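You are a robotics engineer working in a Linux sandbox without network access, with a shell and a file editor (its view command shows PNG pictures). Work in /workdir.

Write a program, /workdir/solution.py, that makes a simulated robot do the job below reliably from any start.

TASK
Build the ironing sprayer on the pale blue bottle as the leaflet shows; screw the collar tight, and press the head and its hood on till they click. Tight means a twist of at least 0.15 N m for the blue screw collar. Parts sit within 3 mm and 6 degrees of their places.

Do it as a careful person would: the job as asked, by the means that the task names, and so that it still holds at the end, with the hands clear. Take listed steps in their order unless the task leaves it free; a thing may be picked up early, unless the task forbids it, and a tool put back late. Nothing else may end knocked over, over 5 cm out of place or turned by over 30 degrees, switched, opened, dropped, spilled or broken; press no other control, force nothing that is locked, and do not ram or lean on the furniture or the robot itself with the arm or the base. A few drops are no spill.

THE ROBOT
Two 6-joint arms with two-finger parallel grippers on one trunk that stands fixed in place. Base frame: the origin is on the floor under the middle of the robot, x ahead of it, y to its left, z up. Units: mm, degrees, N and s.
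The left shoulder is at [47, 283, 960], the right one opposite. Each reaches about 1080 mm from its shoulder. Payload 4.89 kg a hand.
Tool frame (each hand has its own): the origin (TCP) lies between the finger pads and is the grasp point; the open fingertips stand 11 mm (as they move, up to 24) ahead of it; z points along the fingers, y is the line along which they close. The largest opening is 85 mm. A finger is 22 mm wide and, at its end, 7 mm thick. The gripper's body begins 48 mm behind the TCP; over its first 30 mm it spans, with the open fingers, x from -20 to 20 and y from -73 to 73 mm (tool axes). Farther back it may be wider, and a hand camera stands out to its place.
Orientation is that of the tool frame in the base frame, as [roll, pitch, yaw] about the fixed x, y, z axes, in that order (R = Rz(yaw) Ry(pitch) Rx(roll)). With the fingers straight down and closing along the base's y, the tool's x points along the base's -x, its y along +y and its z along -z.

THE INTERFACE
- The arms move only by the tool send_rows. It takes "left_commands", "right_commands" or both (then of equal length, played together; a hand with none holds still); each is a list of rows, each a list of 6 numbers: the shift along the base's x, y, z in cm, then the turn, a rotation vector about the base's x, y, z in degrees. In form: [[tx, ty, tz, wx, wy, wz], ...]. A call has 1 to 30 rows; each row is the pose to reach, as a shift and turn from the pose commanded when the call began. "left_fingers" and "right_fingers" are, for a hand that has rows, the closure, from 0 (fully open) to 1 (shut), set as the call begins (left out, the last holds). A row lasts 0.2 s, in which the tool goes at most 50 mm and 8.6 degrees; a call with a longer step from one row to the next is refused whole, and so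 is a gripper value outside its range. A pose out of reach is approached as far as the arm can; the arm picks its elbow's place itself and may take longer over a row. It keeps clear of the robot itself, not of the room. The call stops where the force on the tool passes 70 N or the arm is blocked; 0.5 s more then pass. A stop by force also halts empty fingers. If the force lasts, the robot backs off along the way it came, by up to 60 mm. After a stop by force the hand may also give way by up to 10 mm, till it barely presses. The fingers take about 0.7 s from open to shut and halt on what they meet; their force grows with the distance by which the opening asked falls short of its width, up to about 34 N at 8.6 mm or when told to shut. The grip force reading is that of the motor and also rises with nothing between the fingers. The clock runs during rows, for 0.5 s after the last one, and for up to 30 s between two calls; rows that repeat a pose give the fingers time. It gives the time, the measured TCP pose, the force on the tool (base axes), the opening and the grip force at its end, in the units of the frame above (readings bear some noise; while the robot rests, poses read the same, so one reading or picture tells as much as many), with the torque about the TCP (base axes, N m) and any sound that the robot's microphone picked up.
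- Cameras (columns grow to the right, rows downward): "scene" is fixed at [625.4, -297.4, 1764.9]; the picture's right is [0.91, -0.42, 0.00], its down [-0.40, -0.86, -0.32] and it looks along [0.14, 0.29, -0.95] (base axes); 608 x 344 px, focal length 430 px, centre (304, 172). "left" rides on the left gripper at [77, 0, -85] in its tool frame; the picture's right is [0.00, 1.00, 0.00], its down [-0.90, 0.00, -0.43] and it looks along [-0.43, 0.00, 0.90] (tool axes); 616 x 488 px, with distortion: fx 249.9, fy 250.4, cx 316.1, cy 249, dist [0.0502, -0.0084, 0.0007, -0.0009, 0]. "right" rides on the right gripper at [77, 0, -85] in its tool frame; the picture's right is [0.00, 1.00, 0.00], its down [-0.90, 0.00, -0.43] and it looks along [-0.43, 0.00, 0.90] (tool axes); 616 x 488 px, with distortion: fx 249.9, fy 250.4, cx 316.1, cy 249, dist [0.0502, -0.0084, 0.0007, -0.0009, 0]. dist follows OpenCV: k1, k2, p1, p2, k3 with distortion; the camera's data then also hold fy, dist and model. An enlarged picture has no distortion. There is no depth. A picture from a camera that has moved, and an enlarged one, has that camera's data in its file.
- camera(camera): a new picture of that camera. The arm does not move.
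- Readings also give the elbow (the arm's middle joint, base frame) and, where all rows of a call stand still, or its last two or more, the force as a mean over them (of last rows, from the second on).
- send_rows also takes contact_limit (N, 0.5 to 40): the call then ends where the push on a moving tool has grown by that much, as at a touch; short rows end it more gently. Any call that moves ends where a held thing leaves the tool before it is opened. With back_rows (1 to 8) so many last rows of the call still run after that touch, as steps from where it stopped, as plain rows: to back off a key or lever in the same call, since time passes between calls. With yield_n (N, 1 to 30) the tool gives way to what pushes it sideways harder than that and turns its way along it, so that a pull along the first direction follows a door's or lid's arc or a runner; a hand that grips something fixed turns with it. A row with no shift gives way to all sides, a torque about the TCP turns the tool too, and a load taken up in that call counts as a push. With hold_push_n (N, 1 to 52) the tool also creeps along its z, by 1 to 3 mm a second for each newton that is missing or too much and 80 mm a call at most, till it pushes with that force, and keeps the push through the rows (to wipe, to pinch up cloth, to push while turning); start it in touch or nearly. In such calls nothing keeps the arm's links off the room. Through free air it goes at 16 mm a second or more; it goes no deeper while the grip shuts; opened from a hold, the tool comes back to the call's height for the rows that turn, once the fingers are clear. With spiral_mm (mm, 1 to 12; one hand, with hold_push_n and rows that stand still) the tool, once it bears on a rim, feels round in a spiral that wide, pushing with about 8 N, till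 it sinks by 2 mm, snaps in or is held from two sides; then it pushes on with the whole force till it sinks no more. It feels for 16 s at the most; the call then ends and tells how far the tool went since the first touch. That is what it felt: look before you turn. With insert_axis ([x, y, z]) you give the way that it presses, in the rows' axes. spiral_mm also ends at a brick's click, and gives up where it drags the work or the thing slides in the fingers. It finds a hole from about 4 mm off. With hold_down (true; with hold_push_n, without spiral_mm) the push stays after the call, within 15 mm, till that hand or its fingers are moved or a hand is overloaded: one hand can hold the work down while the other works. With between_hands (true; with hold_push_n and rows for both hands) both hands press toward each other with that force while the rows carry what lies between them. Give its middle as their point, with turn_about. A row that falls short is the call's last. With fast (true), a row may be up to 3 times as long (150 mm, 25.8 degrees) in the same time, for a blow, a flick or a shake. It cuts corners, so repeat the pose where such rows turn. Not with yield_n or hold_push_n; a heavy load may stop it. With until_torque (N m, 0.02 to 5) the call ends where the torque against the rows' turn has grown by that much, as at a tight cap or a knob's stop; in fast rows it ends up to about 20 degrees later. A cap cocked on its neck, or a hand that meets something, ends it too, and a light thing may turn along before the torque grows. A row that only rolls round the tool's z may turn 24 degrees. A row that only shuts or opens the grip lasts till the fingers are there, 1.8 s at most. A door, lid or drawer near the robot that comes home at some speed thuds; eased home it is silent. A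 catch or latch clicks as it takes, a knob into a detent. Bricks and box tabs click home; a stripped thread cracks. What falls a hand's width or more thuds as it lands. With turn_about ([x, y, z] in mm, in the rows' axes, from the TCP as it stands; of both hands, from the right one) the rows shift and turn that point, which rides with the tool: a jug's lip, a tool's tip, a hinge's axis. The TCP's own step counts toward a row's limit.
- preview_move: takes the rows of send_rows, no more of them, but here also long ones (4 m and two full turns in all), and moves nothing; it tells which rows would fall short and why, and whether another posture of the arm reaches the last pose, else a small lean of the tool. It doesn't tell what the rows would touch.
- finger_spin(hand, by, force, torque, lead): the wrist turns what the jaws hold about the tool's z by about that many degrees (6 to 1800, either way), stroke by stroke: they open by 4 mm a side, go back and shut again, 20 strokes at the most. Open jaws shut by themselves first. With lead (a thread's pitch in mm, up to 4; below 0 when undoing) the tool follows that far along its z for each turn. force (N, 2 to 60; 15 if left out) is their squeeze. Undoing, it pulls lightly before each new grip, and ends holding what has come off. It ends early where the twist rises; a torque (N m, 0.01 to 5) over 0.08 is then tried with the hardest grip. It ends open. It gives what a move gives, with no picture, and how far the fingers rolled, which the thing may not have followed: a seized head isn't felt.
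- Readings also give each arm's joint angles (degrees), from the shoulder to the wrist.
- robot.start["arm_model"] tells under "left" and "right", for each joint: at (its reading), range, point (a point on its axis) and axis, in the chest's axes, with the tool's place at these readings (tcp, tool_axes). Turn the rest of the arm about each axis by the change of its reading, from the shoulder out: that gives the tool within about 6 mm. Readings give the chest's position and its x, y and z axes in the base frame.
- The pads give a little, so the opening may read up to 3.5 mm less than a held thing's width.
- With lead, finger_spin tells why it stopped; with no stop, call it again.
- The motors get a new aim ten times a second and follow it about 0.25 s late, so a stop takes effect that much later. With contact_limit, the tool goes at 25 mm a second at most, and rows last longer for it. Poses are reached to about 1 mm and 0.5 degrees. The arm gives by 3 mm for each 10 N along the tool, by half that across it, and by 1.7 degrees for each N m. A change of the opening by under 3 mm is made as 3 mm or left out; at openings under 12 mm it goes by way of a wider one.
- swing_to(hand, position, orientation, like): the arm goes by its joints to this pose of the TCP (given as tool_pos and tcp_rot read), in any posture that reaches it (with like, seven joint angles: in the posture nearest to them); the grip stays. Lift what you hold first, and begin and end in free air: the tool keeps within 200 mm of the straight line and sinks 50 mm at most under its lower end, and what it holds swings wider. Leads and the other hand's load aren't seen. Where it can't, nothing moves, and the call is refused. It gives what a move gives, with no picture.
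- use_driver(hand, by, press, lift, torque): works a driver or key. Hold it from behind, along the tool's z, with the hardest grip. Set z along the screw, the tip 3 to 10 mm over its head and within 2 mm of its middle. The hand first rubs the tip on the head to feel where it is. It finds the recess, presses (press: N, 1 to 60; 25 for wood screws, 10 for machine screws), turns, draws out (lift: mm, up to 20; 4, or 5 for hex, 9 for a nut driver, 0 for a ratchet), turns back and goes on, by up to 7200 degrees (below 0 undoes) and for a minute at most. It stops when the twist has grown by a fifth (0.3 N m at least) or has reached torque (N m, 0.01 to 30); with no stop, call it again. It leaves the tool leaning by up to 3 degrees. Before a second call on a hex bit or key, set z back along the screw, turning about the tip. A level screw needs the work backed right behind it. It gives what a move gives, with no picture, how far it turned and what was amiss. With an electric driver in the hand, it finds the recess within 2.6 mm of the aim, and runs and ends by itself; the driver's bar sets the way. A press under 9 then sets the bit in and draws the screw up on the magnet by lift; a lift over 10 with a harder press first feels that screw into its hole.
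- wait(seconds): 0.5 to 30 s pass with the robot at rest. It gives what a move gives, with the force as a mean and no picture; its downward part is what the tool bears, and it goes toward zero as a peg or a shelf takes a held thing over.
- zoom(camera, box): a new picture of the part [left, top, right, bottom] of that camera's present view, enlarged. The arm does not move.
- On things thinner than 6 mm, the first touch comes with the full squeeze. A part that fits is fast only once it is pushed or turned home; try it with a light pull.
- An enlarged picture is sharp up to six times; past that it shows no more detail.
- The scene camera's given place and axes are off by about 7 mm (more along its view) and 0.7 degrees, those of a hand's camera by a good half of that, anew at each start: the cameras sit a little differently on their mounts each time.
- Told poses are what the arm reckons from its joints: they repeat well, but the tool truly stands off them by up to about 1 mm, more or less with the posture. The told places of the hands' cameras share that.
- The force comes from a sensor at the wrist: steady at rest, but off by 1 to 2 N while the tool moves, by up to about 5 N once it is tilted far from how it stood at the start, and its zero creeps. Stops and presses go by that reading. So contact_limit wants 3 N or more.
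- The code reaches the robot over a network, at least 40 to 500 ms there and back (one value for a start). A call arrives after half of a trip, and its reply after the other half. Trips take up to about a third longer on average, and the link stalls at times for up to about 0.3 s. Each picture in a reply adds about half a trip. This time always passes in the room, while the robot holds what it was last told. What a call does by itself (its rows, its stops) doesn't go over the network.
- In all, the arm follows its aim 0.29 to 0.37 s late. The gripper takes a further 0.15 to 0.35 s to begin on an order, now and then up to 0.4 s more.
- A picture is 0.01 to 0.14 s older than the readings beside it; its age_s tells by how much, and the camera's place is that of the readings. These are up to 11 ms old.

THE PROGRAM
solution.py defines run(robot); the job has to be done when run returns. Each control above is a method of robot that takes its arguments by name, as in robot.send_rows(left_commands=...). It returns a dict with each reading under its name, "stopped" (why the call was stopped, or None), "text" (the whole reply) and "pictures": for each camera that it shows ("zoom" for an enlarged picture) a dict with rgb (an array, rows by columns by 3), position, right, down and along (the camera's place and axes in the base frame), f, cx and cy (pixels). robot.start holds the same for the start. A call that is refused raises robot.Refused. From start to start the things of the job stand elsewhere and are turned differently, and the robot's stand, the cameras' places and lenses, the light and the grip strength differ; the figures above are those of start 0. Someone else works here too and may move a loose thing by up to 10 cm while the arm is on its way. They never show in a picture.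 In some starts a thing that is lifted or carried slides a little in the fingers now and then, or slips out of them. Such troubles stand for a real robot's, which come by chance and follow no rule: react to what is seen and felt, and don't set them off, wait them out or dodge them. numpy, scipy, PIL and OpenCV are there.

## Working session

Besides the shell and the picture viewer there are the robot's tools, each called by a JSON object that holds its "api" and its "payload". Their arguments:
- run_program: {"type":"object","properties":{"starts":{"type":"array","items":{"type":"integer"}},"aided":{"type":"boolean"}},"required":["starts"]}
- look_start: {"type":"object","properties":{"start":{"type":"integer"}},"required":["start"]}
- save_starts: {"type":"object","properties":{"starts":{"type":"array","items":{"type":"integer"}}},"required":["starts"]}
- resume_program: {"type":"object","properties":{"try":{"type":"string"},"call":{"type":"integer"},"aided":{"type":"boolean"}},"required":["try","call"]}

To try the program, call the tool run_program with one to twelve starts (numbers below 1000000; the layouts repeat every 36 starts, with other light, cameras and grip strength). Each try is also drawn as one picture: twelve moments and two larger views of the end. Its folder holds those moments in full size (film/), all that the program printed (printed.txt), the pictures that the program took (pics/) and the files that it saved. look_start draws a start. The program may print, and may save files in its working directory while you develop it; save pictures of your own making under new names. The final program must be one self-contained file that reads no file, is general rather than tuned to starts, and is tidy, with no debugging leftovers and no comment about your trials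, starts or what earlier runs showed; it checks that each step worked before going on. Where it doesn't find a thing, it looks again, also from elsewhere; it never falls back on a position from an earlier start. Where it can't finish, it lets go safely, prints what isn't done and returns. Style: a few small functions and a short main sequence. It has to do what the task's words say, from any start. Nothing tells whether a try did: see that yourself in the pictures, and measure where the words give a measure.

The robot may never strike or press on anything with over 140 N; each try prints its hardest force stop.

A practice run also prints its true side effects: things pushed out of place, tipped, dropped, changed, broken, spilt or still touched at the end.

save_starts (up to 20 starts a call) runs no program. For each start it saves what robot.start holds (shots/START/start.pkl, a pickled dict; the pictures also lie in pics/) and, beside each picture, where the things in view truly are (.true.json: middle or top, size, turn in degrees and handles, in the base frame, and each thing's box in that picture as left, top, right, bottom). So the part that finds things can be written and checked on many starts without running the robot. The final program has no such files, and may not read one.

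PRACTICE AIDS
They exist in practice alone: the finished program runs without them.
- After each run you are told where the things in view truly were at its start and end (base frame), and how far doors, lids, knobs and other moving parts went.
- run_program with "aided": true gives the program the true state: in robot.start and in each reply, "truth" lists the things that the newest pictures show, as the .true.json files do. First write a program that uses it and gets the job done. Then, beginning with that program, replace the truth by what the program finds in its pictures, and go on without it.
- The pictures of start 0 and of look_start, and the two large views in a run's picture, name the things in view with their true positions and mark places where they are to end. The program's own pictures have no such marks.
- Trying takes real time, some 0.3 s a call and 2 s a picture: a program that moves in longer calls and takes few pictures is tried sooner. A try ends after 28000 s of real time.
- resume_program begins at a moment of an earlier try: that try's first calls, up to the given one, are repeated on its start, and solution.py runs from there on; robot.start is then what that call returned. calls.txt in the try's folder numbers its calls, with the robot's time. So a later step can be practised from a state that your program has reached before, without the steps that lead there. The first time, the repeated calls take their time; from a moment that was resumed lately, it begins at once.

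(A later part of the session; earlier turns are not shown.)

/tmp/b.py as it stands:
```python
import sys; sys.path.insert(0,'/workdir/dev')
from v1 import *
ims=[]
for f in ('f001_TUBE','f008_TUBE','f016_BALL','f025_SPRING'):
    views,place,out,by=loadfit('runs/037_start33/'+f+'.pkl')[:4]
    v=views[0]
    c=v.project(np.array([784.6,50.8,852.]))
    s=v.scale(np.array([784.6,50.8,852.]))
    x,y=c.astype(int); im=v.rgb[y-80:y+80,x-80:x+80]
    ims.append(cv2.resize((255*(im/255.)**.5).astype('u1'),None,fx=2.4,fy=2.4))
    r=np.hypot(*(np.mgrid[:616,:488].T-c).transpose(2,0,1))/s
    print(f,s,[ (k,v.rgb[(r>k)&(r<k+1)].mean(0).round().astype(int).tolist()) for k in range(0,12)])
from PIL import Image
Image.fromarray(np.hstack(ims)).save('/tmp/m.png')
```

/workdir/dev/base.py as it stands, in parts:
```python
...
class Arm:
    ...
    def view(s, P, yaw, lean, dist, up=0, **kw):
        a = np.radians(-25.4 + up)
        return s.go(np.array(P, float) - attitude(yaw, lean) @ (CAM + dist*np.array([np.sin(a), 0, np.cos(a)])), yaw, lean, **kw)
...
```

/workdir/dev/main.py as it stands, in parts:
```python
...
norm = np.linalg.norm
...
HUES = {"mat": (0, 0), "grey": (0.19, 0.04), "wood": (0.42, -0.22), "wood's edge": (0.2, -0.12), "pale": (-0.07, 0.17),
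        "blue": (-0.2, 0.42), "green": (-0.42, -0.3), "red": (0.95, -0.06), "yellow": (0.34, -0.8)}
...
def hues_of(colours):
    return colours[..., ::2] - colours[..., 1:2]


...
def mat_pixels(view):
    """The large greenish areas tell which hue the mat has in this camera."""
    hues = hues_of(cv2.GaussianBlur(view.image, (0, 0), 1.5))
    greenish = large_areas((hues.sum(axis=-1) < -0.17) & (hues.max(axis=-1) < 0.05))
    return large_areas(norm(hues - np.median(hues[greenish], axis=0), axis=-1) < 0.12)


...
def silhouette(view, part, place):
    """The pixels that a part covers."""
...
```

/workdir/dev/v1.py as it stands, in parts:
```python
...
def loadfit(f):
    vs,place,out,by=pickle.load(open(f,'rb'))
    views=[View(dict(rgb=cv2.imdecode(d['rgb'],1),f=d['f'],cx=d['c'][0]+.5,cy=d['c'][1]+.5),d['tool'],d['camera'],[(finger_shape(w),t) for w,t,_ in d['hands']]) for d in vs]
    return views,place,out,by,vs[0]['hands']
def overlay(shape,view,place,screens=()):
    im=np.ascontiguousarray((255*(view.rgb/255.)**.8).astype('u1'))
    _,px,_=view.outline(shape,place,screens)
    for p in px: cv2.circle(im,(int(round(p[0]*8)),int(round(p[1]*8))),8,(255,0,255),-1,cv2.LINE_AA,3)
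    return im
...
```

```bash
cd /workdir; sed -n 830,1208p dev/b.py
```

```text
    tool, score = best_fit((swung(swing) for swing in swings if abs(swing) < 18), 0.8)
    if score < 0.3:
        hand.ready = False
        raise Trouble(f"the {part.name} is not seen in the fingers")
    hand.load = Grip(tool, hand.load.width)


# ---------------------------------------------------------------- the round parts

def find_axis(bench, hand, part):
    """How far the bottle's top has moved in its pocket, by the camera of the hand that holds the part."""
    view = hand.look(apply(bench.rim, [0, 0, 15 * (piston in bench.mounted)]), 27)
    rim, score = fit(bench.stack(), [view], bench.rim, [2, 2, 0, 0, 0, 0], 5, [(part.shape, held_pose(hand))])
    if score < 0.3:
        raise Trouble("the bottle's top is not seen")
    return rim[:3, 3] - bench.rim[:3, 3]


def line_up(bench, hand, part, above, standoff):
    """Look at the bottle's top and at the held part from beside `above`, then hold the part there, on the axis."""
    carry_to(bench, hand, above @ pose([-standoff, 0, 6]))
    offset = find_axis(bench, hand, part)
    measure_held(hand, part, [(bench.stack(), bench.rim)])
    start = shifted(above, offset) @ hand.load.tool
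    hand.move(raised(start, 6))
    hand.settle(start)


def carry_to(bench, hand, place):
    """Carry the held part to a pose near the bottle, and bring the other hand's camera to bear."""
    goal = place @ hand.load.tool
    hand.travel(goal, goal[2, 3] + 12)
    hand.other.watch(bench.rim, heading(hand.tool[:3, 2]))


def lower_in(bench, part):
    """Bring a round part over the neck, lower it as far as the fingers can go, and let it sink home."""
    flat = 6 if barrel in bench.mounted else 3 * (seal in bench.mounted)
    clear = 4 + (ROD_TOP if piston in bench.mounted else flat)
    above = {hand: raised(bench.rim, clear) @ pose(rotation=spin(hand.toward(bench.rim) - 5 * hand.sign))
             for hand in bench.hands}
    hand = pick(bench, part, [(hand, grip) for hand in bench.hands_near(part) for grip in part.grips
                              if hand.reaches(raised(above[hand], 6) @ grip.tool)])
    line_up(bench, hand, part, above[hand], 75 if part is ball else 38)
    fingers = apply(hand.load.tool, gripper_points(hand.load.width))[:, 2].min()
    depth = -3 if part is collar else max(flat + 1 - fingers, part.seat[2, 3] - 1)
    hand.glide(raised(hand.tool, depth - clear), contact_limit=7 if part is tube else 3.5)
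    if held_pose(hand)[2, 3] - bench.rim[2, 3] > depth + 2.5 + 3 * (part is collar):
        raise Trouble(f"the {part.name} does not go in")
    check_hold(hand, hand.load.width)
    let_go(bench, hand, 45)
    bench.places[part] = bench.seat(part)
    if not (seen_in_barrel if part in HIDDEN else seen_on_neck)(bench, hand, part):
        raise Trouble(f"the {part.name} is not seen in its place")


def is_seated(part, place, seat):
    return abs(place[2, 3] - seat[2, 3]) < 2 + (part is collar) and tilt(inv(seat) @ place) < 5


def seen_on_neck(bench, hand, part):
    seat = bench.seat(part)
    views = hand.look_with_both(apply(seat, [0, 0, part.high[2] - 6]), 26)
    place, score = fit(part.shape, views, seat, [1, 1, 2, 2, 2, 0], 4, [(bench.stack(), bench.rim)])
    return score > 0.4 and is_seated(part, place, seat)


def seen_in_barrel(bench, hand, part):
    """Look straight down the barrel and compare the middle of its floor with the floor's edge:
    the tube hides the bottle's blue, the ball shines in the middle, and the spring at the edge as well."""
    hand.other.park()
    hand.open_to(60)
    hand.travel(hand.vantage(bench.rim[:3, 3], hand.toward(bench.rim) + 175 * hand.sign, 35, 165, -10))
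    view = hand.look(apply(bench.rim, [0, 0, -20]), 18)
    place, score = fit(BARREL, [view], bench.seat(barrel), [1, 1, 0, 0, 0, 0], 3)
    spots = [view.project(apply(place, ring(radius, 12)[:, :3])).astype(int) for radius in (1.5, 5.8)]
    red, green, _ = np.subtract(*[np.median(view.image[each[:, 1], each[:, 0]], axis=0) for each in spots])
    return score > 0.7 and {tube: green - red < 0.1, ball: green > 0.3, spring: green < 0.5}[part]


def screw_collar(bench, part):
    """Turn the collar stroke by stroke until a slow stroke meets well over the twist asked for."""
    hand = min(bench.hands, key=lambda hand: norm((bench.rim[:3, 3] - hand.base)[:2]))
    toward, height, stiff = hand.toward(bench.rim), 0.0, False

    def at(yaw, height):
        return pose(apply(bench.rim, [0, 0, height + 28.5]), attitude(toward + yaw, -35))

    sweep = next((yaw for yaw in (45, 40, 35, 30) if hand.reaches(at(yaw, 20)) and hand.reaches(at(-yaw, 20))), 20)
    hand.other.watch(bench.rim, toward + 5 * hand.sign)
    hand.open_to(47)
    hand.travel(at(sweep, 30))
    for stroke in range(36):
        if stroke % 3 == 0 or stiff:
            height = collar_height(bench, [hand.other.look(apply(bench.rim, [0, 0, height + 10]), 30)], height)
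        hand.open_to(47)
        hand.settle(at(sweep, height))
        hand.open_to(28)
        check_hold(hand, 35.8)
        if stiff and hand.play([at(sweep - yaw, height) for yaw in np.arange(1.5, 33, 1.5)], until_torque=0.27):
            break
        height = max(height - sweep / 60, part.seat[2, 3])
        stiff = not stiff and hand.move(at(-sweep, height), until_torque=0.27)
    else:
        raise Trouble("the collar does not get tight")
    hand.move(raised(pose(at(0, height)[:3, 3], spin(3) @ hand.tool[:3, :3]), -6), step=1.5, contact_limit=5)
    hand.release(45)
    if abs(collar_height(bench, hand.look_with_both(bench.rim[:3, 3], 30), height) - part.seat[2, 3]) > 2:
        raise Trouble("the collar is stuck before it is down")


def collar_height(bench, views, guess):
    seen, score = fit(COLLAR, views, raised(bench.rim, guess), [1, 1, 2, 1, 1, 0], 4)
    if score < 0.35:
        raise Trouble("the collar is not seen")
    return seen[2, 3] - bench.rim[2, 3]


# ---------------------------------------------------------------- the head and its parts

def head_pose(bench, yaw):
    return pose(apply(bench.rim, head.seat[:3, 3]), spin(yaw))


def working_heading(bench, hand):
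    """The heading for the nose while a hand puts parts on it: as near the leaflet's as the arm's reach allows."""
    grip = trigger.grips[-1 if hand is bench.left else 1]

    def strain(yaw):
        _, wrist, last = hand.posture(head_pose(bench, yaw) @ pose([53, 0, 18]) @ grip.tool)
        return max(norm(wrist), STRETCH - 12) + 100 * (abs(last) > 162)

    return min(NOSE_HEADING + hand.sign * np.arange(0, 69, 3), key=strain)


def nose_heading(bench):
    return heading(bench.places[head][:3, 0])


def press_till_click(bench, hand, stroke):
    """Press the held part along a stroke until it is hard to move, ease off, and let go if it has clicked."""
    start, hand.clicked = hand.tool, False
    hand.move(shifted(hand.aim, stroke), step=2, contact_limit=26)
    hand.move(pose(hand.tool[:3, 3] + [0, 0, 1], start[:3, :3]), step=4)
    if not hand.clicked:
        raise Trouble(f"the {hand.part.name} does not click on")
    let_go(bench, hand, 40)


def riders(bench):
    """The parts that sit loosely on the nose."""
    return [part for part in (trigger, nozzle) if part in bench.mounted]


def head_group(bench, parts):
    """The head, with its hood once that is on, and these parts on its nose."""
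    body = Group(HEAD, (HOOD, hood.seat)) if hood in bench.mounted else HEAD
    return Group(body, *[(part.shape, shifted(part.seat, [bench.slack[part], 0, 0])) for part in parts])


def measure_head(bench, hand, screens=()):
    """Note where the head, which can swivel and nod, is just now, and how far the parts on its nose stand forward.
    A part that is missing from it has to be put on again."""
    views = hand.look_with_both(apply(bench.places[head], [12, 0, 16]), 44)
    whole, give, along = head_group(bench, riders(bench)), [1.5, 1.5, 1, 2, 2, 4], {}
    changes = sorted(product((0, 3, -3, 7, -7, 12, -12), (0, 3, -3, 6.5, 10, 14)), key=norm)
    starts = [(bench.places[head], 4)]
    starts += [(head_pose(bench, nose_heading(bench) + swivel) @ tipped(nod), 10) for swivel, nod in changes]
    place, _ = best_fit((fit(whole, views, start, give, reach, screens) for start, reach in starts), 0.66)
    members = {part: (shape, place @ seat) for part, (shape, seat) in zip([head, *riders(bench)], whole.members)}
    for part, (shape, guess) in members.items():
        others = [member for each, member in members.items() if each is not part]
        found, score = fit(shape, views, guess, [3, 0.3, 0.3, 0.3, 1, 0.3], 10, [*screens, *others], place[:3, :3])
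        if score < 0.35:
            bench.done = [step for step in bench.done if step.part is not part or part is head]
            raise Trouble(f"the {part.name} is not seen in its place")
        along[part] = (inv(place) @ found)[0, 3]
    bench.slack.update({part: along[part] - along[head] - part.seat[0, 3] for part in riders(bench)})
    place = place @ pose([along[head], 0, 0])
    bench.places[head], _ = fit(head_group(bench, riders(bench)), views, place, give, 0, screens)


def handle_head(bench, goal):
    """Grip the head lengthwise, which drives trigger and nozzle home, and bring it to a pose."""
    start = bench.places[head]
    back = -25.5 if hood in bench.mounted else -20
    front = 45.6 + bench.slack[nozzle] if nozzle in bench.mounted else 41.8
    for lean, hand, side in product((-30, 30, -40, 40, -50, 50), bench.hands, (-90, 90)):
        grip = pad_grip([(back + front) / 2, 0, 18], front - back, side, lean, (0, 6))
        tools = [raised(place, lift) @ grip.tool for place in (start, goal) for lift in (30, 0)]
        if not hand.load and all(map(hand.reaches, tools)) and abs(hand.yaw(tools[1]) - hand.yaw(tools[3])) < 120:
            break
    else:
        raise Trouble("the head is out of reach")
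    hand.other.park()
    hand.open_to(85.5)
    hand.travel(tools[0], 1030)
    if hand.glide(tools[1], contact_limit=5):
        raise Trouble("the fingers met something beside the head")
    hand.settle(tools[1])
    hand.open_to(grip.width - 5)
    change = np.r_[(goal - start)[:3, 3], turn_vector(goal[:3, :3] @ start[:3, :3].T)]
    hand.move(*[nudged(start, k * change) @ grip.tool for k in np.linspace(0, 1, int(norm(change) / 3) + 2)])
    hand.settle(tools[3])
    hand.release(45)
    bench.places[head] = goal


def set_straight(bench, yaw, tolerance):
    """See to it that the head is upright with its nose at this heading, and that the nozzle is home.
    The head is set a little back, as its weight tips the piston forward in its guide."""
    goal = head_pose(bench, yaw)
    measure_head(bench, face_top(bench))
    for spare in (0, 0, 0, 2):
        error, loose = inv(goal) @ bench.places[head], bench.slack[nozzle] if nozzle in bench.mounted else 0
        if max(norm(turn_vector(error[:3, :3])), norm(error[:2, 3]) - 0.5, 2 * loose) < tolerance + spare:
            return
        handle_head(bench, goal @ tipped(-1.5))
        measure_head(bench, face_top(bench))
    raise Trouble("the head does not stay straight")


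def press_head(bench, part):
    """Set the head on the piston's rod and press it down until it clicks."""
    hand = pick(bench, part, [(bench.right, part.grips[0])])
    seat = bench.seat(part)
    line_up(bench, hand, part, raised(seat, ROD_TOP + 4 - part.seat[2, 3]), 65)
    press_till_click(bench, hand, [0, 0, -36])
    bench.places[part] = seat


def offset_on_head(bench, hand, part):
    """Measure the head and the held part; returns the part's offset from its place, in the head's axes."""
    measure_head(bench, hand, [(part.shape, held_pose(hand))])
    measure_held(hand, part, [(head_group(bench, riders(bench)), bench.places[head])])
    return (inv(bench.seat(part)) @ held_pose(hand))[:3, 3]


def off_seat(bench, hand, part, offset):
    """The tool pose that holds the part at an offset from its place on the head; tipped back if the arm is short."""
    tools = [bench.seat(part) @ pose(offset) @ tipped(-back) @ hand.load.tool for back in range(9)]
    return next((tool for tool in tools if hand.reaches(tool, 0)), tools[0])


def glide_to(bench, hand, part, offset, **options):
    return hand.glide(shifted(hand.tool, (bench.seat(part) @ pose(offset) - held_pose(hand))[:3, 3]), **options)


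def grips_at_head(bench, part, lead):
    """The right hand works from behind the head, as steeply as its reach allows, and the left hand from the front."""
    behind, start = [grip for grip in part.grips if grip.tool[0, 2] > 0], bench.seat(head) @ part.seat @ pose(lead)
    handy = [grip for grip in behind if bench.right.reaches(start @ grip.tool)] or behind[-1:]
    return [(bench.right, grip) for grip in handy] + [(bench.left, grip) for grip in part.grips[len(behind):]]


def bring_to_head(bench, part, lead):
    """Pick up a part and hold it at the offset `lead` from its place on the head. Returns the hand."""
    hand = pick(bench, part, grips_at_head(bench, part, lead),
                prepare=lambda hand: set_straight(bench, working_heading(bench, hand), 4.5))
    height = 62 if part is trigger else 35
    carry_to(bench, hand, bench.seat(part) @ pose([65 * hand.sign, 0, height]))
    offset_on_head(bench, hand, part)
    hand.move(off_seat(bench, hand, part, [lead[0], 0, height + 8]), off_seat(bench, hand, part, lead), step=15)
    return hand


def bottle_lean(bench, hand):
    """How far forward, along the nose, the bottle leans at the height of the head."""
    seat, axes = bench.rim @ collar.seat, spin(nose_heading(bench))
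    place, _ = fit(COLLAR, [hand.look(apply(bench.rim, [0, 0, 5]), 40)], seat, [3, 0.3, 0.3, 0, 1, 0], 12, axes=axes)
    return 1.3 * (place - seat)[:3, 3] @ axes[:, 0]


def slide_on(bench, part):
    """Slide the trigger or the nozzle along the nose in stages. Where it catches, the bottle tips: back off and aim
    anew. Once the part is on the nose, the head gives way about its foot and takes on the part's attitude."""
    gap = 44.5 - part.low[0] - part.seat[0, 3]
    hand = bring_to_head(bench, part, [gap + 3, 0, 0])
    foot, upright = (bench.places[head] @ inv(head.seat))[:3, 3], bottle_lean(bench, hand.other)
    aims, wanted = cycle([(0, 0.4), (-0.4, 0.9), (0.4, 0), (0, 1.3), (0, -0.3)]), -np.inf
    try:
        for stage in range(12):
            x, y, z = offset_on_head(bench, hand, part)
            if x < gap - 6 and np.hypot(y, z) > 4.5:
                break
            if x < 0.5 * stage:
                bench.slack[part] = x
                return let_go(bench, hand, 35)
            if x > wanted + 2.5:
                aim = next(aims)
            if x > gap - 6:
                hand.settle(off_seat(bench, hand, part, [gap, *aim]))
                x, wanted, track = gap, gap - 9, bench.seat(part)
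            else:
                wanted, track = max(x - 10, -0.7), pose(foot, held_pose(hand)[:3, :3]) @ head.seat @ part.seat
            _, y, z = (inv(track) @ held_pose(hand))[:3, 3]
            hand.glide(shifted(hand.tool, track[:3, :3] @ [wanted - x, aim[0] - y, aim[1] - z]), contact_limit=5)
            tipping = upright - bottle_lean(bench, hand.other)
            if tipping > 0.7:
                hand.glide(shifted(hand.tool, track[:3, 0] * (tipping + 3 * (tipping > 1.5))))
        raise Trouble(f"the {part.name} does not go onto the nose")
    finally:
        if hand.load:
            x = (inv(bench.seat(part)) @ held_pose(hand))[0, 3]
            hand.glide(shifted(hand.tool, bench.places[head][:3, 0] * (gap + 3 - x)))


def press_hood(bench, part):
    """Lower the hood a little behind its place so that its back wall clears the head, draw it forward and press.
    If its rim lands on the head, lift it and aim anew."""
    hand = bring_to_head(bench, part, [-1.5, 0, 25])
    for aim in ((-1.6, 0), (-2.2, 0), (-1.6, 1.2), (-1.6, -1.2)):
        offset_on_head(bench, hand, part)
        hand.settle(off_seat(bench, hand, part, [*aim, 20]))
        if not glide_to(bench, hand, part, [*aim, 8], contact_limit=4):
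            glide_to(bench, hand, part, [0.2, 0, 4], contact_limit=4)
            return press_till_click(bench, hand, -25 * bench.places[head][:3, 2])
        glide_to(bench, hand, part, [*aim, 25])
    raise Trouble("the hood does not go over the head")


def square_up(bench, part):
    set_straight(bench, NOSE_HEADING, 2.2)


# ---------------------------------------------------------------- the job

Step = namedtuple("Step", "name action part")
STEPS = [*[Step(f"put on the {part.name}", lower_in, part) for part in PARTS[:8]],
         Step("screw the collar tight", screw_collar, collar), Step("press on the head", press_head, head),
         Step("slide on the trigger", slide_on, trigger), Step("slide on the nozzle", slide_on, nozzle),
         Step("press on the hood", press_hood, hood), Step("set the head straight", square_up, head)]
TRIES = 9


def stand_back(bench, empty_handed):
    """Take both hands clear. Unless they are to be empty, a part that is held well stays in the hand."""
    for hand in bench.hands:
        if not (hand.load and is_held(hand, hand.load.width)):
            hand.release(30)
        elif empty_handed or not hand.ready:
            put_aside(bench, hand)
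    for hand in bench.hands:
        hand.park()


def succeeds(action, *arguments):
    """Try an action and tell whether it came out well."""
    try:
        action(*arguments)
    except InPlace:
        pass
    except Exception as trouble:
        print("Trouble:", trouble)
        return False
    return True


def build(bench):
    """Take the steps in their order; one that fails is tried again from a clear start. Returns the steps left."""
    troubles = Counter()
    while (todo := [step for step in STEPS if step not in bench.done]) and troubles[todo[0]] < TRIES:
        step = todo[0]
        if succeeds(step.action, bench, step.part):
            bench.done.append(step)
            continue
        troubles[step] += 1
        if troubles[step] > 1:
            bench.upset.add(step.part)
        if not succeeds(stand_back, bench, troubles[step] % 3 == 0):
            succeeds(stand_back, bench, troubles[step] % 3 == 0)
    return todo


def run(robot):
    bench = Bench(robot)
    left_over = build(bench) if succeeds(find_board, bench) else STEPS
    succeeds(stand_back, bench, True)
    print("Not done: " + "; ".join(step.name for step in left_over) if left_over else "The sprayer is built.")
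```

```bash
cd /workdir; cat dev/v1.py; cat dev/c1.py; cat dev/dbg.py; cat mk.sh res.sh lg.sh; cat dev/dry.py; ls runs/060_start203 | head -80
```

```text
import sys; sys.path.insert(0,'dev'); sys.path.insert(0,'.')
from main import *
import main, pickle, glob, time
from PIL import Image
np.set_printoptions(precision=2,suppress=True,linewidth=170)
class Fake: start=pickle.load(open('shots/0/start.pkl','rb'))
def loadfit(f):
    vs,place,out,by=pickle.load(open(f,'rb'))
    views=[View(dict(rgb=cv2.imdecode(d['rgb'],1),f=d['f'],cx=d['c'][0]+.5,cy=d['c'][1]+.5),d['tool'],d['camera'],[(finger_shape(w),t) for w,t,_ in d['hands']]) for d in vs]
    return views,place,out,by,vs[0]['hands']
def overlay(shape,view,place,screens=()):
    im=np.ascontiguousarray((255*(view.rgb/255.)**.8).astype('u1'))
    _,px,_=view.outline(shape,place,screens)
    for p in px: cv2.circle(im,(int(round(p[0]*8)),int(round(p[1]*8))),8,(255,0,255),-1,cv2.LINE_AA,3)
    return im
def bench_from(statefile):
    st=eval(open(statefile).read()); b=Bench(Fake); by={p.name:p for p in PARTS}
    b.board=np.array(st['board']); b.places={by[n]:np.array(q) for n,q in st['places'].items()}
    return b
import json
def loadpic(f,statefile,side):
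    st=eval(open(statefile).read())['hands'][side=='right']; j=json.load(open(f.replace('.png','.json')))
    j['rgb']=np.array(Image.open(f).convert('RGB')); axes=np.array([j['right'],j['down'],j['along']]).T
    R=Rotation.from_matrix(axes@CAMERA[:3,:3].T).as_matrix(); tool=pose(np.array(j['position'])-R@CAMERA[:3,3]+st['bias'],R)
    return View(j,tool,tool@np.array(st['mount']),[])
from v1 import *
def pic(f):
    j=json.load(open(f.replace('.png','.json'))); j['rgb']=np.array(Image.open(f).convert('RGB')); axes=np.array([j['right'],j['down'],j['along']]).T
    R=Rotation.from_matrix(axes@CAMERA[:3,:3].T).as_matrix(); tool=pose(np.array(j['position'])-R@CAMERA[:3,3],R)
    return View(j,tool,tool@CAMERA,[(finger_shape(85.3),tool)])
def rough(fs):
    points=[]
    for f in fs:
        view=pic(f); points+=view.point(np.argwhere(mat_pixels(view))[::7,::-1],MAT_HEIGHT)[:,:2].tolist()
    middle,sides,angle=cv2.minAreaRect(np.float32(points))
    return pose([*middle,MAT_HEIGHT],spin((angle+45)%90-45))@pose([45,0,RIM_HEIGHT]),sides
if __name__=='__main__':
    fs=sorted(glob.glob(f'runs/{sys.argv[1]}/pics/*zoom.png'))
    rim,sides=rough(fs[:2]); print(rim[:3,3],sides)
    views=[pic(f) for f in fs[2:8]]; values=np.zeros(9)
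    def residuals(values):
        for view in views: view.camera=view.tool@CAMERA@nudged(pose(),values[:6])
        errors=[misfit(shifted(rim,values[6:]),view,match) for view,match in found]
        return np.r_[np.concatenate(errors),values[:3]/4,values[3:6]/0.4]
    rows=[]
    for doubt,reach,fewest in ((5,15,3),(2,4,4),(1,0,5)):
        fits=[fit(NECK,[view],shifted(rim,values[6:]),[doubt]*3+[0]*3,reach) for view in views]
        print([(round(s,2),p[:3,3].round(1).tolist()) for p,s in fits])
        rows.append(np.hstack([overlay(NECK,v,p)[94:394,158:458] for v,(p,s) in zip(views,fits)]))
        found=[(view,matches(NECK,seen,view,0.2)) for view,(seen,score) in zip(views,fits) if score>0.65]
        if not found: break
        values=least_squares(residuals,values,loss="soft_l1",f_scale=0.7).x; residuals(values); print(values, rim[:3,3]+values[6:])
    Image.fromarray(np.vstack(rows)).resize((1500,250*len(rows))).save('/tmp/m.png')


# ======== DEV ========
import pickle, os, time, sys, traceback
from PIL import Image
np.set_printoptions(precision=2, suppress=True, linewidth=200)
LOG=open('log.txt','w',buffering=1)
def log(*a): print(*a,file=LOG)
_fit=fit; _n=[0]; CALLS=[0]; TRUTH={}; T0=time.time()
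def shape_name(s): return next((k for k,v in globals().items() if v is s and k.isupper()),'grp')
def overlay(shape,view,place,screens=()):
    im=np.ascontiguousarray((255*(view.rgb/255.)**.8).astype('u1'))
    _,px,_=view.outline(shape,place,screens)
    for p in px: cv2.circle(im,(int(round(p[0]*8)),int(round(p[1]*8))),8,(255,0,255),-1,cv2.LINE_AA,3)
    return im
def fit(shape,views,place,give,reach=0.0,screens=(),axes=np.eye(3)):
    out,score=_fit(shape,views,place,give,reach,screens,axes)
    fr=sys._getframe(1)
    while fr.f_code.co_name in('<genexpr>','<listcomp>','best_fit','fit_loose','swung','refit','fit_leaning','best_of','neck_in'): fr=fr.f_back
    by=fr.f_code.co_name
    if by=='inspect' or by=='find_on_bottle' and score<.35: return out,score
    if by=='seen_in_barrel':
        spots=[views[0].project(apply(out,ring(radius,12)[:,:3])).astype(int) for radius in (1.5,5.8)]
        c=[np.median(views[0].image[e[:,1],e[:,0]],axis=0) for e in spots]; log('  BORE',fr.f_locals['part'].name,np.exp(c[0])-20,np.exp(c[1])-20,f'g-r={c[0][1]-c[1][1]-c[0][0]+c[1][0]:.2f} g={c[0][1]-c[1][1]:.2f}')
    if by=='measure_head':
        SC.append(round(score,2))
        if reach: return out,score
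    if by=='bottle_lean': return out,score
    if by=='calibrate': return out,score
    _n[0]+=1; name=f'f{_n[0]:03d}_{shape_name(shape)}'
    im=np.hstack([overlay(shape,v,out,screens) for v in views]); cv2.putText(im,f'{name} {score:.2f} {by}',(5,20),0,.7,(255,255,0),2)
    Image.fromarray(im).save(f'{name}.jpg',quality=85)
    if KEEP: pickle.dump(([dict(rgb=cv2.imencode('.jpg',v.rgb,[1,96])[1],f=v.focal,c=v.centre,camera=v.camera,tool=v.tool,hands=v.hands) for v in views],place,out,by),open(f'{name}.pkl','wb'))
    if by=='measure_held': log(f'  {name} {by} c{CALLS[0]}: d={(inv(place)@out)[:3,3]} r={turn_vector((inv(place)@out)[:3,:3])} s={score:.2f}')
    elif by!='measure_head': log(f'  {name} {by} c{CALLS[0]}: {out[:3,3]} d={out[:3,3]-place[:3,3]} up={np.degrees(out[:2,2])} yaw={heading(out[:3,0]):.1f} s={score:.2f}')
    return out,score
class Spy:
    def __init__(s,robot): s._r=robot; s.start=robot.start; s.Refused=robot.Refused
    def __getattr__(s,k):
        f=getattr(s._r,k)
        def g(**kw):
            CALLS[0]+=1; r=f(**kw)
            if CALLS[0]>MAXCALLS[0]: raise RuntimeError('too many calls')
            if r.get('truth'):
                for t in (r['truth']['things'] if isinstance(r['truth'],dict) else r['truth']): TRUTH[t['name']]=(CALLS[0],t)
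            extra=[l for l in r['text'].split('\n') if l and not l.startswith(('t:','left_','right_','chest','stops so far','left joints','right joints')) and k not in('zoom','camera')]
            if extra: log(f'  [{CALLS[0]} {k} t={r.get("t")}]',' | '.join(extra).replace('the force on the tool changed by as much as was asked; the commanded pose now lies on the row\'s line, as far along as the tool got','contact')[:300])
            if k=='send_rows':
                side='left' if 'left_commands' in kw else 'right'
                TRACE.write(f"{CALLS[0]} {sys._getframe(2).f_code.co_name}<{sys._getframe(3).f_code.co_name} {side} n={len(kw[side+'_commands'])} {r[side+'_tool_pos']} {r[side+'_tcp_rot']} F={r[side+'_force']} T={r[side+'_torque']} w={r[side+'_grip_width']} g={r[side+'_grasp_force']}\n")
            return r
        return g
TRACE=open('trace.txt','w',buffering=1)
def tr(*names):
    for n,(c,t) in TRUTH.items():
        if c>=CALLS[0]-2 and any(k in n for k in names): log('   T',n,t['centre'],t['yaw'],t['tilt'],t['foot_top_z'])
def logged(name,after=None):
    f=globals()[name]
    def g(*a,**k):
        if after is None: log(f'== {name}',*[x.name for x in a if isinstance(x,Part)],f'c{CALLS[0]} {time.time()-T0:.0f}s')
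        try: r=f(*a,**k)
        except Trouble as e: log(f'!! {name} c{CALLS[0]}: {e}'); raise
        if after: after(r,*a)
        return r
    g.__name__=name; globals()[name]=g
for n in ('lower_in','screw_collar','press_head','slide_on','press_hood','square_up','reposition','stand_back','handle_head'): logged(n)
def _cal(r,h,rim): log('  cal',h.side,r[:3,3],(inv(CAMERA)@h.mount)[:3,3],turn_vector((inv(CAMERA)@h.mount)[:3,:3]))
logged('calibrate',_cal)
_take=take; _inspect=inspect
def take(b,p,h,g,place):
    log('  take',p.name,h.side,[k for k,x in enumerate(p.grips) if x is g],f'w={g.width:.1f}{"s"*bool(g.askew)} yaw={h.yaw(place@g.tool):.0f} lean={tilt(place@g.tool@tipped(180)):.0f} room={b.ground(p).room(place@g.tool,gripper_points(g.width))}')
    return _take(b,p,h,g,place)
def inspect(b,hand,part,places):
    middle, views = apply(places[0], part.middle), []
    look=hand.look
    hand.look=lambda *a: (views.append(look(*a)),views[-1])[1]
    try: ok=_inspect(b,hand,part,places)
    finally: del hand.look
    place=b.places[part]; score=float(ok); views=views[::2]
    log(f'  inspect {part.name} n={len(places)} {place[:3,3]} up={place[2,:3]} yaw={heading(place[:3,1])-90:.0f} s={score:.2f}'); tr(part.name)
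    _n[0]+=1; Image.fromarray(np.hstack([overlay(part.shape,v,place) for v in views])).save(f'f{_n[0]:03d}_inspect.jpg',quality=85)
    pickle.dump(([dict(rgb=cv2.imencode('.jpg',v.rgb,[1,96])[1],f=v.focal,c=v.centre,camera=v.camera,tool=v.tool,hands=v.hands) for v in views],places,place,part.name),open(f'f{_n[0]:03d}_inspect.pkl','wb'))
    return ok
logged('working_heading',lambda r,*a: log('  heading',r))
logged('offset_on_head',lambda r,*a: log('  offset',r))
def _mh(r,b,*a):
    p=b.places[head]; log(f'  HEAD c{CALLS[0]} {(p-head_pose(b,0))[:3,3]} nod={-np.degrees(p[2,0]):.1f} roll={np.degrees(p[2,1]):.1f} yaw={nose_heading(b):.1f} slack',{q.name:round(float(b.slack[q]),1) for q in riders(b)},SC); SC.clear()
SC=[]
logged('measure_head',_mh)
logged('set_straight',lambda r,*a: tr('head','trigger','nozzle','bottle'))
logged('bottle_lean',lambda r,*a: log('  lean',round(r,2)))
logged('seen_in_barrel',lambda r,b,h,p: r or (log('  NOT seated'),tr(p.name)))
logged('find_on_bottle')
logged('seen_on_neck',lambda r,b,h,p: r or (log('  NOT seated'),tr(p.name)))
_patches=patches; _s=[0]
def patches(view,board,blanks):
    found=list(_patches(view,board,blanks)); _s[0]+=1
    pickle.dump((dict(rgb=cv2.imencode('.png',view.rgb)[1],f=view.focal,c=view.centre,camera=view.camera,tool=view.tool),board),open(f'survey{_s[0]:02d}.pkl','wb'))
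    Image.fromarray(view.rgb).save(f'survey{_s[0]:02d}.jpg',quality=85)
    return found
logged('survey',lambda r,b,h,*a: log('  survey',_s[0],h.side,f'c{CALLS[0]}',' '.join(f'{p.name}:{k[0][0]:.2f}x{len(k)}'+('' if p.stand is not None and abs(k[0][1]-b.board@p.stand).max()<.01 else str((inv(b.board)@k[0][1])[:2,3].round().astype(int).tolist())) for p,k in r.items())))
_run=run
def run(robot):
    try: _run(Spy(robot))
    except Exception: log(traceback.format_exc()); print(traceback.format_exc()[-90:])
    log(f'end c{CALLS[0]} {time.time()-T0:.0f}s')
def dump_state(b):
    st=dict(board=b.board.tolist(),done=len(b.done),slack={p.name:float(x) for p,x in b.slack.items()},places={p.name:q.tolist() for p,q in b.places.items()},hands=[dict(mount=h.mount.tolist(),bias=h.bias.tolist(),elbow=float(min(h.elbow_room,9999)),hue=np.asarray(getattr(h,'mat_colour',0)).tolist()) for h in b.hands])
    open(f'state{CALLS[0]+OFFSET[0]:04d}.txt','w').write(repr(st))
OFFSET=[0]; MAXCALLS=[900]
def restore(robot,st):
    b=Bench(robot); by={p.name:p for p in PARTS}
    b.board=np.array(st['board']); b.done=STEPS[:st['done'] if 'done' in st else len(st['mounted'])+(len(st['mounted'])>8)]; b.places={by[n]:np.array(q) for n,q in st['places'].items()}
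    b.slack={p:st.get('slack',{}).get(p.name,0) for p in (trigger,nozzle)}
    for h,d in zip(b.hands,st['hands']):
        h.mount=np.array(d['mount']); h.bias=np.array(d['bias']); h.elbow_room=d['elbow']; h.mat_colour=np.array(d['hue']); h.read(robot.start); h.aim=h.tool
    return b
def dumping(name):
    f=globals()[name]
    def g(b,*a,**k):
        dump_state(b); return f(b,*a,**k)
    g.__name__=name; globals()[name]=g
for n in ('lower_in','screw_collar','press_head','slide_on','press_hood','square_up'): dumping(n)
STEPS=[s._replace(action=globals()[s.action.__name__]) for s in STEPS]

KEEP=True
_look=Hand.look
def look(self,*a):
    v=_look(self,*a); v.hands=[(h.width,h.tool,h.load and h.load.tool) for h in (self,self.other)]; return v
Hand.look=look

def _sd(r,b,h,place): log(f'  set down {(inv(b.board)@place)[:3,3]} up={place[2,:3]}')
logged('set_down',_sd)

def succeeds(action,*a):
    try: action(*a)
    except InPlace: log('@@ in place')
    except Exception as t:
        if 'too many calls' in str(t): raise
        log('@@ trouble',str(t)[:90])
        if not isinstance(t,Trouble): log(traceback.format_exc()); print('EXC',repr(t)[:90])
        return False
    return True
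#!/bin/sh
cd /workdir && cat dev/a.py dev/b.py dev/dbg.py "$@" > solution.py && cat dev/a.py dev/b.py > dev/main.py && python -m py_compile solution.py
#!/bin/sh
# res.sh run call extra.py : solution that resumes with the state saved last before that call
cd /workdir
f=$(ls runs/$1/state*.txt | awk -v c=$2 '{n=substr($0,length($0)-7,4)+0; if(n<=c) l=$0} END{print l}')
{ echo; echo "STATE=$(cat $f)"; echo "OFFSET[0]=$2"; echo "def _run(robot): go_on(restore(robot,STATE))"; cat $3; } > /tmp/extra.py
./mk.sh /tmp/extra.py && echo $f
#!/bin/sh
# compact log: keeps only the best of consecutive fits by the same caller
python - "$@" <<'P'
import sys,re
cur=""; lines=open(f'/workdir/runs/{sys.argv[1]}/log.txt').read().split('\n'); out=[]
a=sys.argv[2] if len(sys.argv)>2 else None; z=sys.argv[3] if len(sys.argv)>3 else None; on=a is None; last=None
for l in lines:
    if not on and re.search(a,l): on=True
    elif on and z and re.search(z,l): out.append(l); break
    if not on: continue
    m=re.match(r'  f\d+_\w+ (\w+ c\d+):.* s=([\d.]+)',l)
    if m and last and last[0]==m[1]:
        if float(m[2])>last[1]: out[-1]=l+' +'; last=(m[1],float(m[2]))
        continue
    last=(m[1],float(m[2])) if m else None
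    if l.startswith('  survey'):
        p=l.split(); l=' '.join(['  sv']+p[1:3]+[x for x in re.findall(r'[\w]+:[\d.]+x\d+(?:\[[^]]*\])?',l) if cur[-4:] in x.split(':')[0] or x.split(':')[0] in cur])
    if l.startswith('== '): cur=re.sub(r' c\d+.*','',l)
    out.append(re.sub(r' +',' ',l).replace('[ ','[')[:170])
print('\n'.join(out))
P
"""Dry run: the program's motions on a kinematic stand-in, with perfect sight. Reports clearances and reach."""
import sys; sys.path.insert(0,'dev'); sys.path.insert(0,'.')
from u1 import *
from scipy.spatial import cKDTree
START=pickle.load(open('shots/0/start.pkl','rb'))
def seg(a,b,r): return np.c_[np.linspace(a,b,int(norm(np.array(a)-b)/20)+2),np.full(int(norm(np.array(a)-b)/20)+2,r)]
def arm(h,tool):
    bearing,w,last=h.posture(tool); across=spin(bearing)[:,1]
    p0=apply(tool,[0,0,-242]); link=np.cross(tool[:3,2],across); link/=norm(link); p1=p0-100*link
    off=across*((p1-h.base)@across); p2=p1-off*0.95
    return np.vstack([seg(p0,p1,48),seg(p1,p2,48),seg(p2,p2+(h.base+[0,0,500]-p2)*0.4,45)])
class Robot:
    class Refused(Exception): pass
    def __init__(s):
        s.start=dict(START); s.cmd={}; s.w={'left':85.3,'right':85.3}; s.notes={}; s.calls=0; s.time=0; s.turned=0
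        for side in s.w: s.cmd[side]=pose(START[side+'_tool_pos'],Rotation.from_euler('xyz',START[side+'_tcp_rot'],degrees=True).as_matrix())
    def note(s,kind,val):
        f=sys._getframe(2); names=[]
        while f: names.append(f.f_code.co_name); part=f.f_locals.get('part',None) if f.f_code.co_name in('lower_in','slide_on','press_hood','press_head','screw_collar','square_up') else None; names+= [part.name] if part else []; f=f.f_back
        names=[n for n in names if n not in('play','move','travel','succeeds','work','run','<module>','one','glide','settle')]
        key=(kind,'<'.join(names[:3]+names[-1:]))
        s.notes[key]=min(s.notes.get(key,1e9),val)
    def send_rows(s,**k):
        side='left' if 'left_commands' in k else 'right'; h=getattr(s.b,side); base=s.cmd[side]; prev=base; s.calls+=1
        if side+'_fingers' in k: s.w[side]=85.5*(1-k[side+'_fingers'])
        ow=s.w[h.other.side]; ot=s.cmd[h.other.side]
        tree=cKDTree(apply(ot,gripper_points(round(ow))[::5])); oarm=arm(h.other,ot)
        mine=gripper_points(round(s.w[side]))[::7]
        for r in k[side+'_commands']:
            p=pose(base[:3,3]+np.array(r[:3])*10,turn(r[3:])@base[:3,:3]); s.time+=.2
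            if norm(p[:3,3]-prev[:3,3])>50 or norm(turn_vector(p[:3,:3]@prev[:3,:3].T))>8.6: s.note('STEP',0)
            if norm(p[:3,3]-prev[:3,3])+norm(p[:3,:3]-prev[:3,:3])*100>3 or r is k[side+'_commands'][-1]:
                pts=apply(p,mine); marm=arm(h,p)
                ds=(tree.query(pts,distance_upper_bound=60)[0].min(),(tree.query(marm[:,:3])[0]-marm[:,3]).min(),
                      (norm(pts[::3,None]-oarm[:,:3],axis=2)-oarm[:,3]).min(),(norm(marm[:,None,:3]-oarm[:,:3],axis=2)-oarm[:,3]-marm[:,3:]).min()); d=min(ds)
                if d<LIM: s.note(f'hands{np.argmin(ds)}',d)
                _,w,last=h.posture(p)
                if norm(w)>814.5 or norm(w)>811.5 and norm(p[:3,3]-prev[:3,3])<5 and h.load: s.note('reach',817-norm(w))
                if abs(last)>172: s.note('joint',180-abs(last))
                if s.b.board is not None:
                    allp=np.vstack([pts]+([apply(p@inv(h.load.tool),h.part.cloud[::10])] if h.load else []))
                    q=apply(inv(s.b.board),allp); top=125 if piston not in s.b.mounted else 163 if head not in s.b.mounted else 183
                    if norm(p[:3,3]-prev[:3,3])>13:
                        d=np.hypot(np.maximum(norm(q[:,:2],axis=1)-(18 if head not in s.b.mounted else 46),0),np.maximum(q[:,2]-top,0)).min()
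                        if d<10 and norm(p[:3,3]-prev[:3,3])>16: s.note('bottle',d)
                    if (s.b.board[1,3]+590-np.r_[pts[:,1],marm[:,1]+48]).min()<30: s.note('wall',(s.b.board[1,3]+590-np.r_[pts[:,1],marm[:,1]+48]).min())
            prev=p
        s.cmd[side]=p; s.time+=1; stop=None
        if 'until_torque' in k:
            s.turned+=1; stop='asked' if s.turned>1 else None
        out=dict(stopped=stop,text='snap')
        for sd in s.w:
            out.update({sd+'_tool_pos':s.cmd[sd][:3,3].copy(),sd+'_tcp_rot':Rotation.from_matrix(s.cmd[sd][:3,:3]).as_euler('xyz',degrees=True),sd+'_grasp_force':9,sd+'_grip_width':s.w[sd]})
        return out
LIM=24
main.is_held=lambda *a:True
main.fit=lambda shape,views,place,*a,**k:(place,1.0)
class V:
    evidence=lambda *a:0
Hand.look=lambda *a:V()
def snap(b,p):
    q=b.places[p]
    if b.on_stand(p): return q
    rest=min(p.rests,key=lambda r:norm(r[2,:3]-q[2,:3])); return raised(q,762+rest[2,3]-q[2,3])
main.sightings=lambda b,v,bl:{p:[(1,snap(b,p))]*(2 if p is hood or p in b.upset else 1) for p in PARTS if p not in b.mounted}
main.collar_height=lambda *a:-9.5
def fake_head(b,hand,screens=()):
    if nozzle in b.mounted and not hasattr(b,'nodded'): b.nodded=1; b.places[head]=b.places[head]@tipped(6.5)
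main.measure_head=fake_head
main.measure_held=lambda *a:None
def fake_bore(b,h,p):
    h.other.park(); h.open_to(60); h.travel(h.vantage(b.rim[:3,3],h.toward(b.rim)+175*h.sign,35,165,-10)); return True
main.seen_in_barrel=fake_bore
OUT=[]; _take=main.take
def take(b,p,h,g,place):
    k=[k for k,x in enumerate(p.grips) if x is g]; room=b.ground(p).room(place@g.tool,gripper_points(g.width))
    if not k or room<5 or VERBOSE or p in(trigger,nozzle) and k[0]: OUT.append(f'{p.name[:3]}:{h.side[0].upper()}{k[0] if k else "p"}r{room}')
    return _take(b,p,h,g,place)
main.take=take; VERBOSE=False
def make(s):
    T=truth(s); r=Robot(); b=r.b=Bench(r)
    B=np.array(T['yellow guide bush']['centre'])+[120,110,0] if 'yellow guide bush' in T else np.array(T['white spray head']['centre'])+[120,259,0]
    b.left.elbow_room=B[1]+490
    for h in b.hands: h.park()
    for h in b.hands:
        for yaw, lean, distance, above in ((-45, -38, 190, 5), (0, -45, 170, 10), (45, -35, 280, 5), (130, 38, 260, 10),(155, 35, 170, -10), (155, 42, 280, -10)):
            rim=pose([B[0],B[1],886.5]); h.move(h.vantage(rim[:3,3],h.toward(rim)+h.sign*yaw,lean,distance,above))
        h.park()
    b.board=pose([B[0],B[1],762])
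    for p in PARTS:
        if p in (barrel,spring,piston,collar,hood):
            t=T[NAMES[p.name]]; b.places[p]=pose([*t['centre'][:2],762],spin(0 if p.round else t['yaw']+180))
        else: b.places[p]=b.board@p.stand
    return r,b
def one(s):
    r,b=make(s); OUT.clear(); t=time.time(); print(build(b))
    print(s,b.board[:2,3],*OUT,f'calls {r.calls} {time.time()-t:.0f}s',flush=True)
    for (kind,where),v in r.notes.items(): print(f'     {kind} {v:.0f} {where}')
if __name__=='__main__':
    for s in map(int,sys.argv[1:]): one(s)
calls.txt
f001_SEAL.jpg
f001_SEAL.pkl
f002_grp.jpg
f002_grp.pkl
f003_grp.jpg
f003_grp.pkl
f004_SEAL.jpg
f004_SEAL.pkl
f005_BARREL.jpg
f005_BARREL.pkl
f006_grp.jpg
f006_grp.pkl
f007_grp.jpg
f007_grp.pkl
f008_BARREL.jpg
f008_BARREL.pkl
f009_TUBE.jpg
f009_TUBE.pkl
f010_inspect.jpg
f010_inspect.pkl
f011_BARREL.jpg
f011_BARREL.pkl
f012_inspect.jpg
f012_inspect.pkl
f013_BARREL.jpg
f013_BARREL.pkl
f014_inspect.jpg
f014_inspect.pkl
f015_BARREL.jpg
f015_BARREL.pkl
f016_grp.jpg
f016_grp.pkl
f017_inspect.jpg
f017_inspect.pkl
f018_inspect.jpg
f018_inspect.pkl
f019_inspect.jpg
f019_inspect.pkl
f020_SPRING.jpg
f020_SPRING.pkl
f021_grp.jpg
f021_grp.pkl
f022_grp.jpg
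f022_grp.pkl
f023_BARREL.jpg
f023_BARREL.pkl
f024_PISTON.jpg
f024_PISTON.pkl
f025_grp.jpg
f025_grp.pkl
f026_grp.jpg
f026_grp.pkl
f027_grp.jpg
f027_grp.pkl
f028_grp.jpg
f028_grp.pkl
f029_grp.jpg
f029_grp.pkl
f030_grp.jpg
f030_grp.pkl
f031_grp.jpg
f031_grp.pkl
f032_grp.jpg
f032_grp.pkl
f033_grp.jpg
f033_grp.pkl
f034_grp.jpg
f034_grp.pkl
f035_PISTON.jpg
f035_PISTON.pkl
f036_BUSH.jpg
f036_BUSH.pkl
f037_grp.jpg
f037_grp.pkl
f038_grp.jpg
f038_grp.pkl
f039_BUSH.jpg
f039_BUSH.pkl
f040_COLLAR.jpg
```

```bash
cd /workdir; grep '^@@' runs/060_start194/log.txt | tail -30; ls runs/060_start194 | head -80; nproc
```

```text
@@ plan ['piston', 'bush', 'trigger', 'hood']
@@ DROP piston row 4/13 at [-14.79 250.26 126.36]
@@ trouble dropped on purpose
@@ OK put on the piston after 1 c262
@@ DROP bush row 5/10 at [-120.2  -110.05  183.13]
@@ trouble dropped on purpose
@@ in place
@@ OK put on the bush after 1 c326
@@ trouble the collar is stuck before it is down
@@ trouble the collar is stuck before it is down
@@ trouble the collar is not seen
@@ trouble the collar is not seen
@@ FAILED screw the collar tight c525
@@ DROP trigger row 2/8 at [ -10.17 -107.71  142.75]
@@ trouble dropped on purpose
@@ OK slide on the trigger after 1 c707
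@@ DROP hood row 8/15 at [-112.55 -160.2   212.89]
@@ trouble dropped on purpose
@@ OK press on the hood after 1 c987
calls.txt
f001_SEAL.jpg
f001_SEAL.pkl
f002_grp.jpg
f002_grp.pkl
f003_grp.jpg
f003_grp.pkl
f004_SEAL.jpg
f004_SEAL.pkl
f005_BARREL.jpg
f005_BARREL.pkl
f006_grp.jpg
f006_grp.pkl
f007_grp.jpg
f007_grp.pkl
f008_BARREL.jpg
f008_BARREL.pkl
f009_TUBE.jpg
f009_TUBE.pkl
f010_grp.jpg
f010_grp.pkl
f011_grp.jpg
f011_grp.pkl
f012_BARREL.jpg
f012_BARREL.pkl
f013_grp.jpg
f013_grp.pkl
f014_grp.jpg
f014_grp.pkl
f015_grp.jpg
f015_grp.pkl
f016_grp.jpg
f016_grp.pkl
f017_grp.jpg
f017_grp.pkl
f018_BARREL.jpg
f018_BARREL.pkl
f019_SPRING.jpg
f019_SPRING.pkl
f020_grp.jpg
f020_grp.pkl
f021_grp.jpg
f021_grp.pkl
f022_BARREL.jpg
f022_BARREL.pkl
f023_PISTON.jpg
f023_PISTON.pkl
f024_inspect.jpg
f024_inspect.pkl
f025_PISTON.jpg
f025_PISTON.pkl
f026_grp.jpg
f026_grp.pkl
f027_grp.jpg
f027_grp.pkl
f028_grp.jpg
f028_grp.pkl
f029_grp.jpg
f029_grp.pkl
f030_grp.jpg
f030_grp.pkl
f031_grp.jpg
f031_grp.pkl
f032_grp.jpg
f032_grp.pkl
f033_grp.jpg
f033_grp.pkl
f034_grp.jpg
f034_grp.pkl
f035_grp.jpg
f035_grp.pkl
f036_PISTON.jpg
f036_PISTON.pkl
f037_BUSH.jpg
f037_BUSH.pkl
f038_BUSH.jpg
f038_BUSH.pkl
f039_BUSH.jpg
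f039_BUSH.pkl
f040_BUSH.jpg
2
```

```bash
cd /workdir; grep -H 'find_on_bottle c' runs/0[3-9]*/log.txt | grep ' s=' | awk '{print $1,$2,$4,$NF}' | sort -k1,1 -k3,3 -k4,4r | awk '{k=$1$3; if(k!=l) print; l=k}' | head -50; ./lg.sh 060_start203 'DROP dip' 'FAILED' | head -60
```

```text
runs/039_start3/log.txt: f068_TRIGGER c611: s=0.86
runs/051_start85/log.txt: f084_TRIGGER c618: s=0.41
runs/052_start116/log.txt: f079_TRIGGER c538: s=0.42
runs/052_start116/log.txt: f085_TRIGGER c597: s=0.43
runs/052_start116/log.txt: f095_TRIGGER c660: s=0.42
runs/060_start194/log.txt: f038_BUSH c326: s=0.74
runs/060_start198/log.txt: f150_HOOD c973: s=0.44
runs/060_start202/log.txt: f014_BARREL c259: s=0.73
runs/060_start202/log.txt: f015_BARREL c299: s=0.73
@@ DROP dip tube row 4/13 at [-118.82 241.14 126.29]
 T long dip tube [725.0, 306.0, 787.0] -86.0 53 [757.0, 817.0]
!! lower_in c120: dropped on purpose
@@ trouble dropped on purpose
== stand_back c120 274s
== lower_in dip tube c127 281s
 sv 6 left
 sv 7 right
 sv 8 left
 sv 9 right
 sv 10 left tube:0.74x1[-100, 177]
 inspect dip tube n=1 [729.87 268.91 764.79] up=[-1. -0. 0.05] yaw=-259 s=0.00
 T long dip tube [725.0, 306.0, 787.0] -86.0 53 [757.0, 817.0]
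 sv 13 right
 sv 14 left
 sv 15 right
 sv 16 left
 sv 17 right
== find_on_bottle dip tube c162 357s
 BORE dip tube [12.33 18.04 18.74] [20.82 18.81 14.94] g-r=0.21 g=-0.02
 f011_BARREL seen_in_barrel c166: [834.76 99.64 840.92] d=[-0.28 -0.08 0. ] up=[0. 0.] yaw=0.3 s=0.91
 NOT seated
 T long dip tube [725.0, 306.0, 787.0] -86.0 53 [757.0, 817.0]
!! find_on_bottle c166: the dip tube was not found
!! lower_in c166: the dip tube was not found
@@ trouble the dip tube was not found
== stand_back c166 363s
== lower_in dip tube c173 373s
 sv 18 left
 sv 19 right
 sv 20 left
 sv 21 right
 sv 22 left tube:0.75x1[-100, 178]
 inspect dip tube n=1 [719.78 268.17 764.79] up=[-1. -0. 0.03] yaw=-269 s=0.00
 T long dip tube [725.0, 306.0, 787.0] -86.0 53 [757.0, 817.0]
 sv 25 right
 sv 26 left
 sv 27 right
 sv 28 left
 sv 29 right
== find_on_bottle dip tube c208 453s
 BORE dip tube [9.72 15.42 15.87] [17.42 15.64 12. ] g-r=0.22 g=-0.01
 f013_BARREL seen_in_barrel c212: [834.54 99.32 840.92] d=[-0.49 -0.4 0. ] up=[0. 0.] yaw=0.3 s=0.89
 NOT seated
 T long dip tube [725.0, 306.0, 787.0] -86.0 53 [757.0, 817.0]
!! find_on_bottle c212: the dip tube was not found
!! lower_in c212: the dip tube was not found
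@@ trouble the dip tube was not found
== stand_back c212 461s
== lower_in dip tube c219 473s
 sv 30 left
 sv 31 right
 sv 32 left
 sv 33 right
 sv 34 left tube:0.76x1[-100, 178]
 inspect dip tube n=1 [733.88 284.55 764.8 ] up=[-1. -0. 0.05] yaw=80 s=0.00
 T long dip tube [725.0, 306.0, 787.0] -86.0 53 [757.0, 817.0]
 sv 37 right
 sv 38 left
 sv 39 right
```

```bash
cd /workdir; ./mk.sh; cat > dev/h1.py <<'E'
from v1 import *
def share(view,part,place):
    colour = view.image - np.median(view.image[mat_pixels(view)], axis=0)
    x,y=np.clip(silhouette(view,part,place),0,[615,487]).T
    near=norm(hues_of(colour[y,x])[:,None]-np.array([*HUES.values()]),axis=-1).argmin(axis=-1)
    return np.mean(near==list(HUES).index(part.hue)), mat_pixels(view).mean()
ims=[]
for f,p in (('039_start3/f068_TRIGGER',trigger),('051_start85/f084_TRIGGER',trigger),('052_start116/f079_TRIGGER',trigger),('060_start194/f038_BUSH',bush),('060_start198/f150_HOOD',hood),('060_start202/f014_BARREL',barrel)):
    try: views,place,out,by,_=loadfit(f'runs/{f}.pkl')
    except Exception as e: print(f,e); continue
    print(f,[np.round(share(v,p,out),2) for v in views])
    ims.append(np.hstack([overlay(p.shape,v,out) for v in views]))
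Image.fromarray(np.vstack([np.hstack(ims[i:i+2]) for i in range(0,len(ims)-1,2)])).resize((1600,317*(len(ims)//2))).save('/tmp/m.png')
E
python dev/h1.py
```

```text
039_start3/f068_TRIGGER [array([0.23, 0.44]), array([0.46, 0.02])]
051_start85/f084_TRIGGER [array([0.  , 0.58]), array([0.29, 0.  ])]
052_start116/f079_TRIGGER [array([0.  , 0.36]), array([0.  , 0.01])]
060_start194/f038_BUSH [array([0.  , 0.68]), array([0.  , 0.12])]
060_start198/f150_HOOD [array([0.05, 0.5 ]), array([0.01, 0.03])]
060_start202/f014_BARREL [array([0.67, 0.67]), array([0.32, 0.11])]
```

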